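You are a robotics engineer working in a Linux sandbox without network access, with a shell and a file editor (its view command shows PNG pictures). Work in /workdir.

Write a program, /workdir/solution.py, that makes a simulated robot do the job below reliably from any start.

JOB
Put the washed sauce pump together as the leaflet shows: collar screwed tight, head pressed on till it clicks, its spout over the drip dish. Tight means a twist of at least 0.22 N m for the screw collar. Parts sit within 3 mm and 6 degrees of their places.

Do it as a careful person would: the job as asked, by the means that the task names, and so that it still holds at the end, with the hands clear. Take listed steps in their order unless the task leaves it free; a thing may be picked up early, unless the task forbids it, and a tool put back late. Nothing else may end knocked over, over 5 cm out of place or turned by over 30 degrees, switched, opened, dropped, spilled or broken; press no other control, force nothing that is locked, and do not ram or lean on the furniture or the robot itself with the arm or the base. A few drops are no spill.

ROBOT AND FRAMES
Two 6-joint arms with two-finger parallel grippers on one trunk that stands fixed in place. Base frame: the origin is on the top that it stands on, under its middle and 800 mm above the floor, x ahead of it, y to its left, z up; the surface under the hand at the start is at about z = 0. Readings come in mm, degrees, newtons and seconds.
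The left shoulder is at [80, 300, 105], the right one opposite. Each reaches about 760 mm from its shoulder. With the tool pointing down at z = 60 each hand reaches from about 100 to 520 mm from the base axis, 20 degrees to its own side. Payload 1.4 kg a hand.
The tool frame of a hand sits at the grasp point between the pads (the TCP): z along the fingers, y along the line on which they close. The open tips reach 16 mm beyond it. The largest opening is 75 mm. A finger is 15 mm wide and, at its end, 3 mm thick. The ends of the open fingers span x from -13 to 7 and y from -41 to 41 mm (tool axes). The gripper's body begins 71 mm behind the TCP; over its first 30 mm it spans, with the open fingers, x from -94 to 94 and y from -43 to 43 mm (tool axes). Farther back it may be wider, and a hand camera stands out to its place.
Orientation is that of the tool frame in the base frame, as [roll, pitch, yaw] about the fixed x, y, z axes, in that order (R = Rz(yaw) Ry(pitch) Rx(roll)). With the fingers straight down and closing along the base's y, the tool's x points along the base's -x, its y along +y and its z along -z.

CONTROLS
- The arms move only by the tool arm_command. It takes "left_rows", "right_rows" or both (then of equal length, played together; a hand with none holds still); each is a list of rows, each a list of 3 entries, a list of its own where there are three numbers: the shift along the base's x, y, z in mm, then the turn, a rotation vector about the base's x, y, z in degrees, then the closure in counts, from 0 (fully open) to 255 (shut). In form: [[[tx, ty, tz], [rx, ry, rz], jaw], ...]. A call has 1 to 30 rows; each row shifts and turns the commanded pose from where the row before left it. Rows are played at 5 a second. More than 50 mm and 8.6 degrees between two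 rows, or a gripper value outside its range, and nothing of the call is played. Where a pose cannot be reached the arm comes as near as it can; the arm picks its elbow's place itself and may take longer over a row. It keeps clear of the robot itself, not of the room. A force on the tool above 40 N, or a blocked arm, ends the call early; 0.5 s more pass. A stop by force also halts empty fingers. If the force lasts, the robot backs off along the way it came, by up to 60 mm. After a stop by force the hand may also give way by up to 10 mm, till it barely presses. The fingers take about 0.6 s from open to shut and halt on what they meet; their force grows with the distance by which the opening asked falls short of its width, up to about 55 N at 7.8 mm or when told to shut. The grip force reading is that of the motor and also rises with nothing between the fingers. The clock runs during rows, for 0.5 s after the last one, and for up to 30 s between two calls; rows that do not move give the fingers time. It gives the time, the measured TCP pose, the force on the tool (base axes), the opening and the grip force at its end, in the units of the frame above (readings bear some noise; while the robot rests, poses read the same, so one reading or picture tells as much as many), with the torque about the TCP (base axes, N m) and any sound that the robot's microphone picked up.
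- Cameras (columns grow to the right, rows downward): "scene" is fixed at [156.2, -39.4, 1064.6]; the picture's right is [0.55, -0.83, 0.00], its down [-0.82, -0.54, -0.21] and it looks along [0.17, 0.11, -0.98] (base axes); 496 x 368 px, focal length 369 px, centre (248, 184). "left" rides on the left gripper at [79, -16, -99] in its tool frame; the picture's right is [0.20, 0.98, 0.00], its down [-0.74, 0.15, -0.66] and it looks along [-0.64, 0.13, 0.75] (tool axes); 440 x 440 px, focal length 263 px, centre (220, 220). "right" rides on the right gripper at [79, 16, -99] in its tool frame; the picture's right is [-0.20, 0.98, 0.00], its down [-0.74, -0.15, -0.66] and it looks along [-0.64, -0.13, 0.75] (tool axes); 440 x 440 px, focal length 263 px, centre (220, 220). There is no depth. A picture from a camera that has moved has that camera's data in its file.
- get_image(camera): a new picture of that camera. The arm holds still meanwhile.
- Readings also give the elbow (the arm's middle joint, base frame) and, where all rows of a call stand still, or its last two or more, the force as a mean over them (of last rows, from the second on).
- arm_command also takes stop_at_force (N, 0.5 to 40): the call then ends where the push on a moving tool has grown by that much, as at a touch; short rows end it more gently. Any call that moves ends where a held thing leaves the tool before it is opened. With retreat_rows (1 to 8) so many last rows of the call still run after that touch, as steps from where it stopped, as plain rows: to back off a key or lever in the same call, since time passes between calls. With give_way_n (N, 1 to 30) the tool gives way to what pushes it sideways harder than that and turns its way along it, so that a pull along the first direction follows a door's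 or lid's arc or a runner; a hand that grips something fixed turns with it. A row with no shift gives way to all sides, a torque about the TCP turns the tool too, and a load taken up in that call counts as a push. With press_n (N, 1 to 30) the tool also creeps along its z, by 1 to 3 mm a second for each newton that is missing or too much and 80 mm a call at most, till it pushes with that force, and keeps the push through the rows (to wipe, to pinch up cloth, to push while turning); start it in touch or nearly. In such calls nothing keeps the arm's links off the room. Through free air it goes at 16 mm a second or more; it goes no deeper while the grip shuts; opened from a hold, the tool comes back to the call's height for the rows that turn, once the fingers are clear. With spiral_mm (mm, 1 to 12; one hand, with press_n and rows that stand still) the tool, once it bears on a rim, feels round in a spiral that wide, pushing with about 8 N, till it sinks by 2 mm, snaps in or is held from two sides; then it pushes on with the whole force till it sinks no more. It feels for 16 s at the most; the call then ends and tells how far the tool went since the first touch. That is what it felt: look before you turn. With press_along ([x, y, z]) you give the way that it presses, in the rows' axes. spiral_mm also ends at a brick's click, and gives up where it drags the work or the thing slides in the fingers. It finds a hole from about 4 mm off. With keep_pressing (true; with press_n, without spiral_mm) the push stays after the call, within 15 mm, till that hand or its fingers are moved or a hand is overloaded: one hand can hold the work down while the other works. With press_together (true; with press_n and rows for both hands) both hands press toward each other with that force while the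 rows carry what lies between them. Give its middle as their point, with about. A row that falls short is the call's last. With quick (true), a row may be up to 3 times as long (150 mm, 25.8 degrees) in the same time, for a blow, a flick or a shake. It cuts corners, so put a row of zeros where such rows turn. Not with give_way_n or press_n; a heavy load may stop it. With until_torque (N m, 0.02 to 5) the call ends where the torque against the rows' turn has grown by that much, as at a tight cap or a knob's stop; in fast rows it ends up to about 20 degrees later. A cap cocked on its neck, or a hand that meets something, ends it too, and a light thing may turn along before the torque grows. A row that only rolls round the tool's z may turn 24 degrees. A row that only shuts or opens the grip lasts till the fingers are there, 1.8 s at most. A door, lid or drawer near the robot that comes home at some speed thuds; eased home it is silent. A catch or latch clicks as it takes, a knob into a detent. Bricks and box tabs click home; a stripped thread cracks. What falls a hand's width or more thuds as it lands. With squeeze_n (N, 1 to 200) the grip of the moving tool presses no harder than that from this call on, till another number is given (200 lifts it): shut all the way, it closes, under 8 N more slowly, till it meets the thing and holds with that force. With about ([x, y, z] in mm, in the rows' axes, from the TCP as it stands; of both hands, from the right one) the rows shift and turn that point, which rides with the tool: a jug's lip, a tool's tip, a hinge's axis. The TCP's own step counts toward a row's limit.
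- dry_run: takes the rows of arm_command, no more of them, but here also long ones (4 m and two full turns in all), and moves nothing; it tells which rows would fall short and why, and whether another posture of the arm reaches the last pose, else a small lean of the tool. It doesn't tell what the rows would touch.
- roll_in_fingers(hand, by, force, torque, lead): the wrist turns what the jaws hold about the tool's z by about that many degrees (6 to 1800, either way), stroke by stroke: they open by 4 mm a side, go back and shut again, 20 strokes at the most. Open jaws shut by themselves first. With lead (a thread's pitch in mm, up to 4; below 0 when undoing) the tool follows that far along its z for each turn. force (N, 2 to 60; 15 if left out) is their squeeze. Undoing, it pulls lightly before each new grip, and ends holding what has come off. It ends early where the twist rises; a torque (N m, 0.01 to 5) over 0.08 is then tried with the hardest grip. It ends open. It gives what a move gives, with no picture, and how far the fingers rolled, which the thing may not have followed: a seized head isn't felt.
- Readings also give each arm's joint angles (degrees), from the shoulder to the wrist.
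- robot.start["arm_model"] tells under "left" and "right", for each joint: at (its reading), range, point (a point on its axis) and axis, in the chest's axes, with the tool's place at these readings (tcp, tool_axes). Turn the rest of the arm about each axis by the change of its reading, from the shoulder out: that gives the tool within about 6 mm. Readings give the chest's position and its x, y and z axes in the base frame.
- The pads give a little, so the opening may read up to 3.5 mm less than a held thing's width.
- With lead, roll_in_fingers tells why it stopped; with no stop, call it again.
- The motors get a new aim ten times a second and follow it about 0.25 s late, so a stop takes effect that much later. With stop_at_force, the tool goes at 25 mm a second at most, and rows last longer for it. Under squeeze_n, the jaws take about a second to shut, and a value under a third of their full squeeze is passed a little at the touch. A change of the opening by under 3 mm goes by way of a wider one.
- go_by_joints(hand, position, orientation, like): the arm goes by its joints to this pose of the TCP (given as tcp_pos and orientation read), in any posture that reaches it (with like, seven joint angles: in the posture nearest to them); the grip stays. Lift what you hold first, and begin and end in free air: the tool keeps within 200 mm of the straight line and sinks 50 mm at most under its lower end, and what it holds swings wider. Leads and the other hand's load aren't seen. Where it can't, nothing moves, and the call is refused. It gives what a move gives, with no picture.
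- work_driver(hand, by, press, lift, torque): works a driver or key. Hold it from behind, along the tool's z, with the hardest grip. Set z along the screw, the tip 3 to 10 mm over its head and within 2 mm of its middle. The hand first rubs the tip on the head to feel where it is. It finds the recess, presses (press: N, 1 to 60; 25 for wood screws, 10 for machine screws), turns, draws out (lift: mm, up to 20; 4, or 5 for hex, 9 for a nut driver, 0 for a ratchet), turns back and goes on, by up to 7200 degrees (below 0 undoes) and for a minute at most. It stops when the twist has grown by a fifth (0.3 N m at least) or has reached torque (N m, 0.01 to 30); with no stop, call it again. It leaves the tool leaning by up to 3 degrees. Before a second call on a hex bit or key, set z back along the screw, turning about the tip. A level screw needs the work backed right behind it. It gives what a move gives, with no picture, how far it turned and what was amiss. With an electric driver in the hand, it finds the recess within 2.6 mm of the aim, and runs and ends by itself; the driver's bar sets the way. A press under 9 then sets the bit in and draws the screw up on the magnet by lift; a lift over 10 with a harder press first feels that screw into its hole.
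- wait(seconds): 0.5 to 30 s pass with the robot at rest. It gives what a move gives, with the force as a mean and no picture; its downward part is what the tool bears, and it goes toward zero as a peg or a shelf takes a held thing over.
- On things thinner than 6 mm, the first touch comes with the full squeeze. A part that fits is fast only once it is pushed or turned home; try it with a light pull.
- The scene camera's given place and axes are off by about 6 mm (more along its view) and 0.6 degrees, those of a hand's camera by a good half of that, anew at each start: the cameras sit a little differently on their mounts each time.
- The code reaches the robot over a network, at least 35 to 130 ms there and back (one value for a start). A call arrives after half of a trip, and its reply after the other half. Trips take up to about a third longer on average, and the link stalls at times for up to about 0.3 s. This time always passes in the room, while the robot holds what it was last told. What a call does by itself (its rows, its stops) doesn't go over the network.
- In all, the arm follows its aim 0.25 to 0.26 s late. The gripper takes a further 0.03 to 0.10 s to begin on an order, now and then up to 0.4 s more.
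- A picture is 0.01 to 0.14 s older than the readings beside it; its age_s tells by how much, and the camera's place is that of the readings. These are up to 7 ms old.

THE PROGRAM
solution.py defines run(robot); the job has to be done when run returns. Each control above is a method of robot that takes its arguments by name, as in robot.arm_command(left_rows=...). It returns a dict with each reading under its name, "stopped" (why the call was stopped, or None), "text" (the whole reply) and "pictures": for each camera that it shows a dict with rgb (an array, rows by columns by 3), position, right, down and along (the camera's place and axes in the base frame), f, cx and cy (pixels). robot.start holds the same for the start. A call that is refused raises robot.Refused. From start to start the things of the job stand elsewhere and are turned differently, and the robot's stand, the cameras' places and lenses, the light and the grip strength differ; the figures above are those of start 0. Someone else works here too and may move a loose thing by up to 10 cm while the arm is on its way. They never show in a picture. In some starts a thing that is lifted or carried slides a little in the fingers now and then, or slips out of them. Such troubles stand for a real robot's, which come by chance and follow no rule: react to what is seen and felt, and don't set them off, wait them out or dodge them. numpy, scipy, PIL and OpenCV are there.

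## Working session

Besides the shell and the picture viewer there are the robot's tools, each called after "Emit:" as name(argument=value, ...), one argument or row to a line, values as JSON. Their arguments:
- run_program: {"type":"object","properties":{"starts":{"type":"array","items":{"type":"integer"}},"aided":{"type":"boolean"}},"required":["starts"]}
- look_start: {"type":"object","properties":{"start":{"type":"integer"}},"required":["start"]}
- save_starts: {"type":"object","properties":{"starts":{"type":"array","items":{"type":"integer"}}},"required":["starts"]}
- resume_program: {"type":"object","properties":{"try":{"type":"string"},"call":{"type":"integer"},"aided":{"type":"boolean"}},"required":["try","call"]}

Start 0 reads:
t: 0.0
left_tcp_pos: [397.5, 296.8, 109.7]
left_orientation: [-179.8, -1.3, -179.9]
left_wrist_force: [-0.2, -0.2, -0.5]
left_wrist_torque: [0.01, 0.03, -0.01]
left_finger_gap: 75.0
left_finger_force: 0.1
left_joint angles: [0.4, 25.8, 0.0, 76.6, 78.9, 89.8, 0.5]
left_elbow: [196.4, 298.8, 342.6]
right_tcp_pos: [397.8, -297.1, 117.9]
right_orientation: [179.8, -2.1, 179.9]
right_wrist_force: [-0.4, -0.3, 0.0]
right_wrist_torque: [-0.01, 0.01, 0.01]
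right_finger_gap: 75.2
right_finger_force: 0.0
right_joint angles: [0.3, 26.7, 0.0, 73.5, 81.9, 89.8, 0.4]
right_elbow: [200.6, -296.5, 343.9]
chest position: [-0.1, -0.0, 105.1]
chest axes: [[1.0, 0.0, 0.0], [0.0, 1.0, 0.0], [0.0, 0.0, 1.0]]
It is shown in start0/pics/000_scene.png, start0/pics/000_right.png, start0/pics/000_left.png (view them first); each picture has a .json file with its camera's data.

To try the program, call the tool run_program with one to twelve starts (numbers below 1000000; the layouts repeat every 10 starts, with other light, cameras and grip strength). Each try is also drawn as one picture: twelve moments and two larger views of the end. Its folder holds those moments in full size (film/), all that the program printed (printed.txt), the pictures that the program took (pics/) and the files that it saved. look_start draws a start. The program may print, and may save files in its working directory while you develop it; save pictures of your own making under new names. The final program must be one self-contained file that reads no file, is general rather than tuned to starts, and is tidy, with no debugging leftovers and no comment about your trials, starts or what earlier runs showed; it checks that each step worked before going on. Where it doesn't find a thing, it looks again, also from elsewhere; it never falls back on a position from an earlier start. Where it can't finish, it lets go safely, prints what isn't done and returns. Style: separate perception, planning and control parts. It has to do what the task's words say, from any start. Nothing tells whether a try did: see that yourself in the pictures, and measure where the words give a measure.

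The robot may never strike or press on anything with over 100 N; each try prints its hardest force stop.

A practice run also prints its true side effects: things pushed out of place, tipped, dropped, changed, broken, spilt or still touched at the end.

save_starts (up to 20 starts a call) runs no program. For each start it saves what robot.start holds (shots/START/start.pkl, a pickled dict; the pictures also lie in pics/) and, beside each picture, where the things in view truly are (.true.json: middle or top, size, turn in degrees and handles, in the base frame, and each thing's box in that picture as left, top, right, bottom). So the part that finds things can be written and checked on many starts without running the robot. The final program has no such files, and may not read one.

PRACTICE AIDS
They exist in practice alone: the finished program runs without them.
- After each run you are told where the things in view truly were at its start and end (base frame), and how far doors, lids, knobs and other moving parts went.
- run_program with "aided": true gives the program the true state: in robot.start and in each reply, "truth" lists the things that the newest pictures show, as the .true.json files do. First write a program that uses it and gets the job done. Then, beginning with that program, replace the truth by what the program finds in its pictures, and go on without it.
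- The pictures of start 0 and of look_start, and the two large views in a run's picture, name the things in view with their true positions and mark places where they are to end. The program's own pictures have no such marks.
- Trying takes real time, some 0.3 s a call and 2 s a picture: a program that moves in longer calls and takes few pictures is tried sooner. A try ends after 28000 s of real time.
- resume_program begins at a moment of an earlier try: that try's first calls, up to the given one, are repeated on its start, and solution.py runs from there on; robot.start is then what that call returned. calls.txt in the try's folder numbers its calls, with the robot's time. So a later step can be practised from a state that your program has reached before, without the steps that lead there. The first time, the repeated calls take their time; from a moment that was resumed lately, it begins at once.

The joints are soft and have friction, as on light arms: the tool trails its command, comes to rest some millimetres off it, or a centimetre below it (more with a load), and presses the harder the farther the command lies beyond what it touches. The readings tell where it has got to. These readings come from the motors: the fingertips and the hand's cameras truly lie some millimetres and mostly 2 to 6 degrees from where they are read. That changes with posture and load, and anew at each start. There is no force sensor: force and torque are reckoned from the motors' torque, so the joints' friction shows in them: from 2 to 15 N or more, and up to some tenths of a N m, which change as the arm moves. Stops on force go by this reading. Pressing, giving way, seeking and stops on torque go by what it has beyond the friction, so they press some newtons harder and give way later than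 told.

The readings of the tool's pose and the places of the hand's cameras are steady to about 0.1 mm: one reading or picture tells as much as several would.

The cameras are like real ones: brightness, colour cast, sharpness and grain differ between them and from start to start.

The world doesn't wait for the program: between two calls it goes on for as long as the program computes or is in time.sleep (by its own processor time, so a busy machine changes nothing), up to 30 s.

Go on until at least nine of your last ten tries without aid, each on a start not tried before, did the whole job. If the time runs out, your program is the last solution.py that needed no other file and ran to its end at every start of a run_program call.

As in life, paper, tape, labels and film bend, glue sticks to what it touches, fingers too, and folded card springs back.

```bash
cd /workdir; ls -laR . | head -50; cat start0/pics/*.json; nproc; free -g; python3 -c "import sys, numpy, scipy, cv2, PIL; print(sys.version, numpy.__version__, scipy.__version__, cv2.__version__)"; pip list 2>/dev/null
```

```text
.:
total 16
drwxr-xr-x  4 agent agent 4096 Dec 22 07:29 .
drwxr-xr-x 22 root  root  4096 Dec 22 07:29 ..
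drwxr-xr-x  2 agent agent 4096 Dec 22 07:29 pics
drwxr-xr-x  3 agent agent 4096 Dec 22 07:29 start0

./pics:
total 8
drwxr-xr-x 2 agent agent 4096 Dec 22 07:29 .
drwxr-xr-x 4 agent agent 4096 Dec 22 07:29 ..

./start0:
total 12
drwxr-xr-x 3 agent agent 4096 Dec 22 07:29 .
drwxr-xr-x 4 agent agent 4096 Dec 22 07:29 ..
drwxr-xr-x 2 agent agent 4096 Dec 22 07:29 pics

./start0/pics:
total 828
drwxr-xr-x 2 agent agent   4096 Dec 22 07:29 .
drwxr-xr-x 3 agent agent   4096 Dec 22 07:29 ..
-rw-r--r-- 1 agent agent    194 Jan  1  1970 000_left.json
-rw-r--r-- 1 agent agent 249771 Jan  1  1970 000_left.png
-rw-r--r-- 1 agent agent    196 Jan  1  1970 000_right.json
-rw-r--r-- 1 agent agent 246651 Jan  1  1970 000_right.png
-rw-r--r-- 1 agent agent    195 Jan  1  1970 000_scene.json
-rw-r--r-- 1 agent agent 324652 Jan  1  1970 000_scene.png
{"position": [320.7, 280.8, 210.5], "right": [-0.205, 0.9788, 0.0007], "down": [0.7534, 0.1574, 0.6384], "along": [0.6248, 0.1313, -0.7697], "f": 263.0, "cx": 220.0, "cy": 220.0, "age_s": 0.043}{"position": [323.7, -280.1, 219.2], "right": [0.2036, 0.979, -0.004], "down": [0.7628, -0.1561, 0.6275], "along": [0.6138, -0.1308, -0.7786], "f": 263.0, "cx": 220.0, "cy": 220.0, "age_s": 0.024}{"position": [156.2, -39.4, 1064.6], "right": [0.551, -0.8345, 0.0], "down": [-0.8167, -0.5392, -0.2057], "along": [0.1717, 0.1133, -0.9786], "f": 369.1, "cx": 248.0, "cy": 184.0, "age_s": 0.074}2
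               total        used        free      shared  buff/cache   available
Mem:               3           0           3           0           0           3
Swap:              0           0           0
3.13.15 (main, Aug  5 2026, 12:25:43) [GCC 15.3.0] 2.3.5 1.16.1 4.12.0
```

View /workdir/start0/pics/000_scene.png

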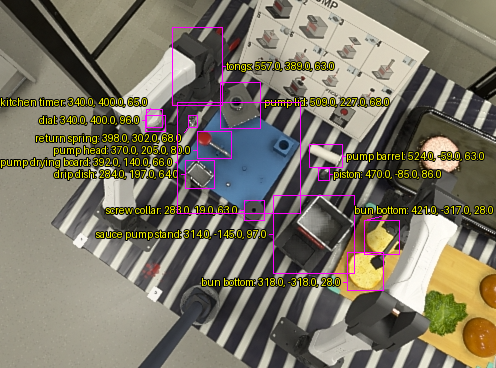

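View /workdir/start0/pics/000_right.png

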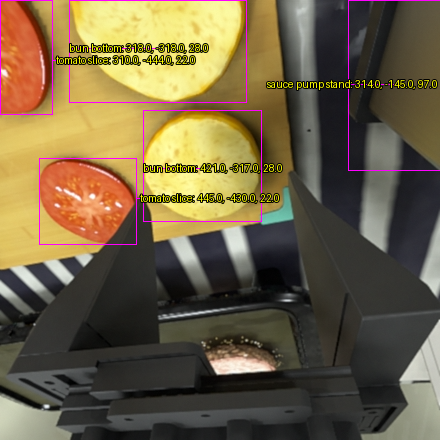

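View /workdir/start0/pics/000_left.png

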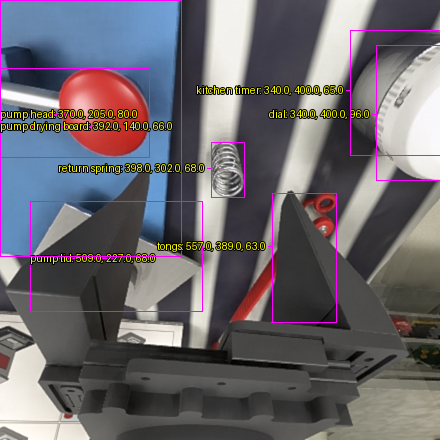

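Emit:
save_starts(
  starts=[0,1,2,3,4,5,6,7,8,9,10,11,12,13,14,15,16,17,18,19],
)

```text
shots/0: start.pkl, pics/000_scene.true.json, pics/000_right.true.json, pics/000_left.true.json
shots/1: start.pkl, pics/000_scene.true.json, pics/000_right.true.json, pics/000_left.true.json
shots/2: start.pkl, pics/000_scene.true.json, pics/000_right.true.json, pics/000_left.true.json
shots/3: start.pkl, pics/000_scene.true.json, pics/000_right.true.json, pics/000_left.true.json
shots/4: start.pkl, pics/000_scene.true.json, pics/000_right.true.json, pics/000_left.true.json
shots/5: start.pkl, pics/000_scene.true.json, pics/000_right.true.json, pics/000_left.true.json
shots/6: start.pkl, pics/000_scene.true.json, pics/000_right.true.json, pics/000_left.true.json
shots/7: start.pkl, pics/000_scene.true.json, pics/000_right.true.json, pics/000_left.true.json
shots/8: start.pkl, pics/000_scene.true.json, pics/000_right.true.json, pics/000_left.true.json
shots/9: start.pkl, pics/000_scene.true.json, pics/000_right.true.json, pics/000_left.true.json
shots/10: start.pkl, pics/000_scene.true.json, pics/000_right.true.json, pics/000_left.true.json
shots/11: start.pkl, pics/000_scene.true.json, pics/000_right.true.json, pics/000_left.true.json
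shots/12: start.pkl, pics/000_scene.true.json, pics/000_right.true.json, pics/000_left.true.json
shots/13: start.pkl, pics/000_scene.true.json, pics/000_right.true.json, pics/000_left.true.json
shots/14: start.pkl, pics/000_scene.true.json, pics/000_right.true.json, pics/000_left.true.json
shots/15: start.pkl, pics/000_scene.true.json, pics/000_right.true.json, pics/000_left.true.json
shots/16: start.pkl, pics/000_scene.true.json, pics/000_right.true.json, pics/000_left.true.json
shots/17: start.pkl, pics/000_scene.true.json, pics/000_right.true.json, pics/000_left.true.json
shots/18: start.pkl, pics/000_scene.true.json, pics/000_right.true.json, pics/000_left.true.json
shots/19: start.pkl, pics/000_scene.true.json, pics/000_right.true.json, pics/000_left.true.json
```

Emit:
look_start(
  start=1,
)

```text
t: 0.0
left_tcp_pos: [397.4, 296.1, 106.9]
left_orientation: [-179.6, -1.4, 179.8]
left_wrist_force: [0.9, -0.4, -0.4]
left_wrist_torque: [-0.01, 0.01, 0.01]
left_finger_gap: 74.7
left_finger_force: 0.1
left_joint angles: [0.4, 25.8, 0.0, 77.2, 78.4, 89.6, 0.3]
left_elbow: [197.5, 298.2, 344.9]
right_tcp_pos: [397.5, -296.2, 118.0]
right_orientation: [179.8, -2.0, 179.5]
right_wrist_force: [-0.1, 0.3, 0.1]
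right_wrist_torque: [0.02, -0.02, 0.02]
right_finger_gap: 75.3
right_finger_force: 0.1
right_joint angles: [0.4, 26.6, 0.0, 73.6, 81.8, 89.7, 0.9]
right_elbow: [198.0, -298.9, 340.7]
chest position: [0.1, -0.1, 105.0]
chest axes: [[1.0, 0.0, 0.0], [0.0, 1.0, 0.0], [0.0, 0.0, 1.0]]
pictures: runs/002_start1/pics/000_scene.png, runs/002_start1/pics/000_right.png, runs/002_start1/pics/000_left.png
```

```bash
cd /workdir; ls -R shots/0 runs; for f in shots/0/pics/*.true.json; do echo $f; cat $f; echo; done; python3 -c "
import pickle
d=pickle.load(open('shots/0/start.pkl','rb'))
for k,v in d.items():
    if k=='pictures':
        for c,p in v.items(): print(c,{a:(b if a!='rgb' else b.shape) for a,b in p.items()})
    else: print(k,repr(v))
"
```

```text
runs:
002_start1

runs/002_start1:
pics

runs/002_start1/pics:
000_left.json
000_left.png
000_right.json
000_right.png
000_scene.json
000_scene.png

shots/0:
pics
start.pkl

shots/0/pics:
000_left.json
000_left.png
000_left.true.json
000_right.json
000_right.png
000_right.true.json
000_scene.json
000_scene.png
000_scene.true.json
shots/0/pics/000_left.true.json
{"time_s": 0.0, "things": [{"name": "sauce pump stand", "centre": [314.0, -145.0, 97.0], "size": [124.0, 167.0, 100.0], "yaw": -97.0, "tilt": 2, "foot_top_z": [44.0, 150.0]}, {"name": "pump lid", "centre": [509.0, 227.0, 68.0], "size": [116.0, 96.0, 29.0], "yaw": 60.0, "tilt": 5, "foot_top_z": [47.0, 89.0], "box": [30, 201, 202, 311]}, {"name": "pump barrel", "centre": [524.0, -59.0, 63.0], "size": [37.0, 37.0, 88.0], "yaw": -173.0, "tilt": 87, "foot_top_z": [38.0, 89.0]}, {"name": "return spring", "centre": [398.0, 302.0, 68.0], "size": [19.0, 18.0, 40.0], "yaw": -128.0, "tilt": 0, "foot_top_z": [48.0, 88.0], "box": [211, 142, 244, 197]}, {"name": "piston", "centre":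 [470.0, -85.0, 86.0], "size": [20.0, 20.0, 75.0], "yaw": -155.0, "tilt": 0, "foot_top_z": [48.0, 123.0]}, {"name": "drip dish", "centre": [284.0, 197.0, 64.0], "size": [69.0, 49.0, 20.0], "yaw": 83.0, "tilt": 0, "foot_top_z": [54.0, 74.0]}, {"name": "screw collar", "centre": [283.0, 19.0, 63.0], "size": [52.0, 52.0, 20.0], "yaw": 178.0, "tilt": 12, "foot_top_z": [46.0, 80.0]}, {"name": "pump head", "centre": [370.0, 205.0, 80.0], "size": [39.0, 106.0, 33.0], "yaw": 0.0, "tilt": 1, "foot_top_z": [63.0, 97.0], "box": [0, 68, 149, 157]}, {"name": "bun bottom", "centre": [421.0, -317.0, 28.0], "corners": [[468.0, -324.0, 24.0], [434.0, -271.0, 28.0], [377.0, -303.0, 29.0], [415.0, -362.0, 23.0]], "top_z": 38.0}, {"name": "dial", "centre": [340.0, 400.0, 96.0], "moves": "turns", "axis": [0.0, 0.0, -1.0], "pivot": [340.0, 400.0, 87.0], "now": 0.0, "shut_open": [0.0, 355.0], "box": [376, 45, 440, 180]}, {"name": "bun bottom", "centre": [318.0, -318.0, 28.0], "corners": [[366.0, -319.0, 31.0], [326.0, -270.0, 25.0], [270.0, -325.0, 24.0], [318.0, -367.0, 30.0]], "top_z": 41.0}, {"name": "kitchen timer", "centre": [340.0, 400.0, 65.0], "size": [62.0, 62.0, 34.0], "yaw": -65.0, "tilt": 0, "foot_top_z": [48.0, 83.0], "box": [350, 30, 440, 155]}, {"name": "pump drying board", "centre": [392.0, 140.0, 66.0], "size": [250.0, 250.0, 36.0], "yaw": -90.0, "tilt": 0, "foot_top_z": [48.0, 84.0], "box": [0, 0, 181, 256]}, {"name": "tomato slice", "centre": [445.0, -430.0, 22.0], "corners": [[489.0, -420.0, 22.0], [435.0, -385.0, 20.0], [396.0, -437.0, 22.0], [451.0, -471.0, 20.0]], "top_z": 26.0}, {"name": "tongs", "centre": [557.0, 389.0, 63.0], "size": [269.0, 45.0, 30.0], "yaw": -2.0, "tilt": 0, "foot_top_z": [48.0, 78.0], "handles": [[524.0, 376.0, 63.0]], "box": [272, 193, 336, 322]},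 {"name": "tomato slice", "centre": [310.0, -444.0, 22.0], "corners": [[356.0, -431.0, 23.0], [303.0, -397.0, 23.0], [270.0, -457.0, 21.0], [330.0, -481.0, 21.0]], "top_z": 27.0}]}
shots/0/pics/000_right.true.json
{"time_s": 0.0, "things": [{"name": "sauce pump stand", "centre": [314.0, -145.0, 97.0], "size": [124.0, 167.0, 100.0], "yaw": -97.0, "tilt": 2, "foot_top_z": [44.0, 150.0], "box": [348, 0, 440, 170]}, {"name": "pump lid", "centre": [509.0, 227.0, 68.0], "size": [116.0, 96.0, 29.0], "yaw": 60.0, "tilt": 5, "foot_top_z": [47.0, 89.0]}, {"name": "pump barrel", "centre": [524.0, -59.0, 63.0], "size": [37.0, 37.0, 88.0], "yaw": -173.0, "tilt": 87, "foot_top_z": [38.0, 89.0]}, {"name": "return spring", "centre": [398.0, 302.0, 68.0], "size": [19.0, 18.0, 40.0], "yaw": -128.0, "tilt": 0, "foot_top_z": [48.0, 88.0]}, {"name": "piston", "centre": [470.0, -85.0, 86.0], "size": [20.0, 20.0, 75.0], "yaw": -155.0, "tilt": 0, "foot_top_z": [48.0, 123.0]}, {"name": "drip dish", "centre": [284.0, 197.0, 64.0], "size": [69.0, 49.0, 20.0], "yaw": 83.0, "tilt": 0, "foot_top_z": [54.0, 74.0]}, {"name": "screw collar", "centre": [283.0, 19.0, 63.0], "size": [52.0, 52.0, 20.0], "yaw": 178.0, "tilt": 12, "foot_top_z": [46.0, 80.0]}, {"name": "pump head", "centre": [370.0, 205.0, 80.0], "size": [39.0, 106.0, 33.0], "yaw": 0.0, "tilt": 1, "foot_top_z": [63.0, 97.0]}, {"name": "bun bottom", "centre": [421.0, -317.0, 28.0], "corners": [[468.0, -324.0, 24.0], [434.0, -271.0, 28.0], [377.0, -303.0, 29.0], [415.0, -362.0, 23.0]], "top_z": 38.0, "box": [143, 110, 261, 221]}, {"name": "dial", "centre": [340.0, 400.0, 96.0], "moves": "turns", "axis": [0.0, 0.0, -1.0], "pivot": [340.0, 400.0, 87.0], "now": 0.0, "shut_open": [0.0, 355.0]}, {"name": "bun bottom", "centre": [318.0, -318.0, 28.0],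 "corners": [[366.0, -319.0, 31.0], [326.0, -270.0, 25.0], [270.0, -325.0, 24.0], [318.0, -367.0, 30.0]], "top_z": 41.0, "box": [69, 0, 246, 102]}, {"name": "kitchen timer", "centre": [340.0, 400.0, 65.0], "size": [62.0, 62.0, 34.0], "yaw": -65.0, "tilt": 0, "foot_top_z": [48.0, 83.0]}, {"name": "pump drying board", "centre": [392.0, 140.0, 66.0], "size": [250.0, 250.0, 36.0], "yaw": -90.0, "tilt": 0, "foot_top_z": [48.0, 84.0]}, {"name": "tomato slice", "centre": [445.0, -430.0, 22.0], "corners": [[489.0, -420.0, 22.0], [435.0, -385.0, 20.0], [396.0, -437.0, 22.0], [451.0, -471.0, 20.0]], "top_z": 26.0, "box": [39, 158, 136, 244]}, {"name": "tongs", "centre": [557.0, 389.0, 63.0], "size": [269.0, 45.0, 30.0], "yaw": -2.0, "tilt": 0, "foot_top_z": [48.0, 78.0], "handles": [[524.0, 376.0, 63.0]]}, {"name": "tomato slice", "centre": [310.0, -444.0, 22.0], "corners": [[356.0, -431.0, 23.0], [303.0, -397.0, 23.0], [270.0, -457.0, 21.0], [330.0, -481.0, 21.0]], "top_z": 27.0, "box": [0, 0, 52, 114]}]}
shots/0/pics/000_scene.true.json
{"time_s": 0.0, "things": [{"name": "sauce pump stand", "centre": [314.0, -145.0, 97.0], "size": [124.0, 167.0, 100.0], "yaw": -97.0, "tilt": 2, "foot_top_z": [44.0, 150.0], "box": [273, 195, 354, 273]}, {"name": "pump lid", "centre": [509.0, 227.0, 68.0], "size": [116.0, 96.0, 29.0], "yaw": 60.0, "tilt": 5, "foot_top_z": [47.0, 89.0], "box": [220, 82, 260, 128]}, {"name": "pump barrel", "centre": [524.0, -59.0, 63.0], "size": [37.0, 37.0, 88.0], "yaw": -173.0, "tilt": 87, "foot_top_z": [38.0, 89.0], "box": [309, 144, 342, 167]}, {"name": "return spring", "centre": [398.0, 302.0, 68.0], "size": [19.0, 18.0, 40.0], "yaw": -128.0, "tilt": 0, "foot_top_z": [48.0, 88.0], "box": [188, 115, 197, 127]}, {"name": "piston", "centre": [470.0, -85.0, 86.0],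 "size": [20.0, 20.0, 75.0], "yaw": -155.0, "tilt": 0, "foot_top_z": [48.0, 123.0], "box": [318, 168, 329, 180]}, {"name": "drip dish", "centre": [284.0, 197.0, 64.0], "size": [69.0, 49.0, 20.0], "yaw": 83.0, "tilt": 0, "foot_top_z": [54.0, 74.0], "box": [185, 160, 214, 188]}, {"name": "screw collar", "centre": [283.0, 19.0, 63.0], "size": [52.0, 52.0, 20.0], "yaw": 178.0, "tilt": 12, "foot_top_z": [46.0, 80.0], "box": [244, 200, 264, 220]}, {"name": "pump head", "centre": [370.0, 205.0, 80.0], "size": [39.0, 106.0, 33.0], "yaw": 0.0, "tilt": 1, "foot_top_z": [63.0, 97.0], "box": [197, 131, 231, 158]}, {"name": "bun bottom", "centre": [421.0, -317.0, 28.0], "corners": [[468.0, -324.0, 24.0], [434.0, -271.0, 28.0], [377.0, -303.0, 29.0], [415.0, -362.0, 23.0]], "top_z": 38.0, "box": [364, 220, 399, 254]}, {"name": "dial", "centre": [340.0, 400.0, 96.0], "moves": "turns", "axis": [0.0, 0.0, -1.0], "pivot": [340.0, 400.0, 87.0], "now": 0.0, "shut_open": [0.0, 355.0], "box": [146, 109, 162, 127]}, {"name": "bun bottom", "centre": [318.0, -318.0, 28.0], "corners": [[366.0, -319.0, 31.0], [326.0, -270.0, 25.0], [270.0, -325.0, 24.0], [318.0, -367.0, 30.0]], "top_z": 41.0, "box": [347, 252, 383, 290]}, {"name": "kitchen timer", "centre": [340.0, 400.0, 65.0], "size": [62.0, 62.0, 34.0], "yaw": -65.0, "tilt": 0, "foot_top_z": [48.0, 83.0], "box": [145, 115, 165, 131]}, {"name": "pump drying board", "centre": [392.0, 140.0, 66.0], "size": [250.0, 250.0, 36.0], "yaw": -90.0, "tilt": 0, "foot_top_z": [48.0, 84.0], "box": [177, 102, 300, 213]}, {"name": "tomato slice", "centre": [445.0, -430.0, 22.0], "corners": [[489.0, -420.0, 22.0], [435.0, -385.0, 20.0], [396.0, -437.0, 22.0], [451.0, -471.0, 20.0]], "top_z": 26.0}, {"name": "tongs", "centre": [557.0, 389.0, 63.0], "size": [269.0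, 45.0, 30.0], "yaw": -2.0, "tilt": 0, "foot_top_z": [48.0, 78.0], "handles": [[524.0, 376.0, 63.0]], "box": [172, 27, 222, 105]}, {"name": "tomato slice", "centre": [310.0, -444.0, 22.0], "corners": [[356.0, -431.0, 23.0], [303.0, -397.0, 23.0], [270.0, -457.0, 21.0], [330.0, -481.0, 21.0]], "top_z": 27.0}]}
stopped None
text 't: 0.0\nleft_tcp_pos: [397.5, 296.8, 109.7]\nleft_orientation: [-179.8, -1.3, -179.9]\nleft_wrist_force: [-0.2, -0.2, -0.5]\nleft_wrist_torque: [0.01, 0.03, -0.01]\nleft_finger_gap: 75.0\nleft_finger_force: 0.1\nleft_joint angles: [0.4, 25.8, 0.0, 76.6, 78.9, 89.8, 0.5]\nleft_elbow: [196.4, 298.8, 342.6]\nright_tcp_pos: [397.8, -297.1, 117.9]\nright_orientation: [179.8, -2.1, 179.9]\nright_wrist_force: [-0.4, -0.3, 0.0]\nright_wrist_torque: [-0.01, 0.01, 0.01]\nright_finger_gap: 75.2\nright_finger_force: 0.0\nright_joint angles: [0.3, 26.7, 0.0, 73.5, 81.9, 89.8, 0.4]\nright_elbow: [200.6, -296.5, 343.9]\nchest position: [-0.1, -0.0, 105.1]\nchest axes: [[1.0, 0.0, 0.0], [0.0, 1.0, 0.0], [0.0, 0.0, 1.0]]'
t 0.0
left_tcp_pos [397.5, 296.8, 109.7]
left_orientation [-179.8, -1.3, -179.9]
left_wrist_force [-0.2, -0.2, -0.5]
left_wrist_torque [0.01, 0.03, -0.01]
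left_finger_gap 75.0
left_finger_force 0.1
left_joint angles [0.4, 25.8, 0.0, 76.6, 78.9, 89.8, 0.5]
left_elbow [196.4, 298.8, 342.6]
right_tcp_pos [397.8, -297.1, 117.9]
right_orientation [179.8, -2.1, 179.9]
right_wrist_force [-0.4, -0.3, 0.0]
right_wrist_torque [-0.01, 0.01, 0.01]
right_finger_gap 75.2
right_finger_force 0.0
right_joint angles [0.3, 26.7, 0.0, 73.5, 81.9, 89.8, 0.4]
right_elbow [200.6, -296.5, 343.9]
chest position [-0.1, -0.0, 105.1]
chest axes [[1.0, 0.0, 0.0], [0.0, 1.0, 0.0], [0.0, 0.0, 1.0]]
scene {'position': array([ 156.2,  -39.4, 1064.6]), 'right': array([ 0.551 , -0.8345,  0.    ]), 'down': array([-0.8167, -0.5392, -0.2057]), 'along': array([ 0.1717,  0.1133, -0.9786]), 'f': 369.1, 'cx': 248.0, 'cy': 184.0, 'age_s': 0.074, 'rgb': (368, 496, 3)}
right {'position': array([ 323.7, -280.1,  219.2]), 'right': array([ 0.2036,  0.979 , -0.004 ]), 'down': array([ 0.7628, -0.1561,  0.6275]), 'along': array([ 0.6138, -0.1308, -0.7786]), 'f': 263.0, 'cx': 220.0, 'cy': 220.0, 'age_s': 0.024, 'rgb': (440, 440, 3)}
left {'position': array([320.7, 280.8, 210.5]), 'right': array([-2.050e-01,  9.788e-01,  7.000e-04]), 'down': array([0.7534, 0.1574, 0.6384]), 'along': array([ 0.6248,  0.1313, -0.7697]), 'f': 263.0, 'cx': 220.0, 'cy': 220.0, 'age_s': 0.043, 'rgb': (440, 440, 3)}
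arm_model {'left': {'at': [0.37, 25.77, 0.0, 76.6, 78.89, 89.76, 0.47], 'range': [[-148.0, 173.0], [-88.0, 118.0], [0.0, 0.0], [2.0, 175.0], [-88.0, 88.0], [2.0, 178.0], [-118.0, 118.0]], 'point': [[60.0, 300.0, -40.9], [80.0, 299.8, 0.0], [80.0, 299.8, 0.0], [194.8, 299.1, 237.8], [446.9, 297.5, 243.9], [484.8, 297.2, 169.1], [444.5, 297.3, 134.6]], 'axis': [[0.0, 0.0, -1.0], [0.0065, 1.0, 0.0], [0.0, 0.0, 0.0], [0.0065, 1.0, 0.0], [0.0065, 1.0, 0.0], [0.9997, -0.0065, -0.022], [0.022, 0.0041, 0.9998]], 'slides': [False, False, False, False, False, False, False], 'tcp': [397.6, 296.7, 4.6], 'tool_axes': [[-0.9998, -0.0017, 0.022], [-0.0018, 1.0, -0.0041], [-0.022, -0.0041, -0.9998]]}, 'right': {'at': [0.32, 26.71, 0.0, 73.52, 81.86, 89.77, 0.43], 'range': [[-148.0, 173.0], [-88.0, 118.0], [0.0, 0.0], [2.0, 175.0], [-88.0, 88.0], [2.0, 178.0], [-118.0, 118.0]], 'point': [[60.0, -300.0, -40.9], [80.0, -299.9, 0.0], [80.0, -299.9, 0.0], [198.7, -299.2, 235.9], [450.4, -297.8, 251.4], [487.2, -297.6, 176.0], [446.4, -297.7, 142.2]], 'axis': [[0.0, 0.0, 1.0], [-0.0057, 1.0, 0.0], [0.0, 0.0, 0.0], [-0.0057, 1.0, 0.0], [-0.0057, 1.0, 0.0], [-0.9993, -0.0056, 0.0366], [-0.0366, 0.0037, -0.9993]], 'slides': [False, False, False, False, False, False, False], 'tcp': [397.7, -297.1, 12.9], 'tool_axes': [[-0.9993, 0.0018, 0.0366], [0.0019, 1.0, 0.0037], [-0.0366, 0.0037, -0.9993]]}}
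```

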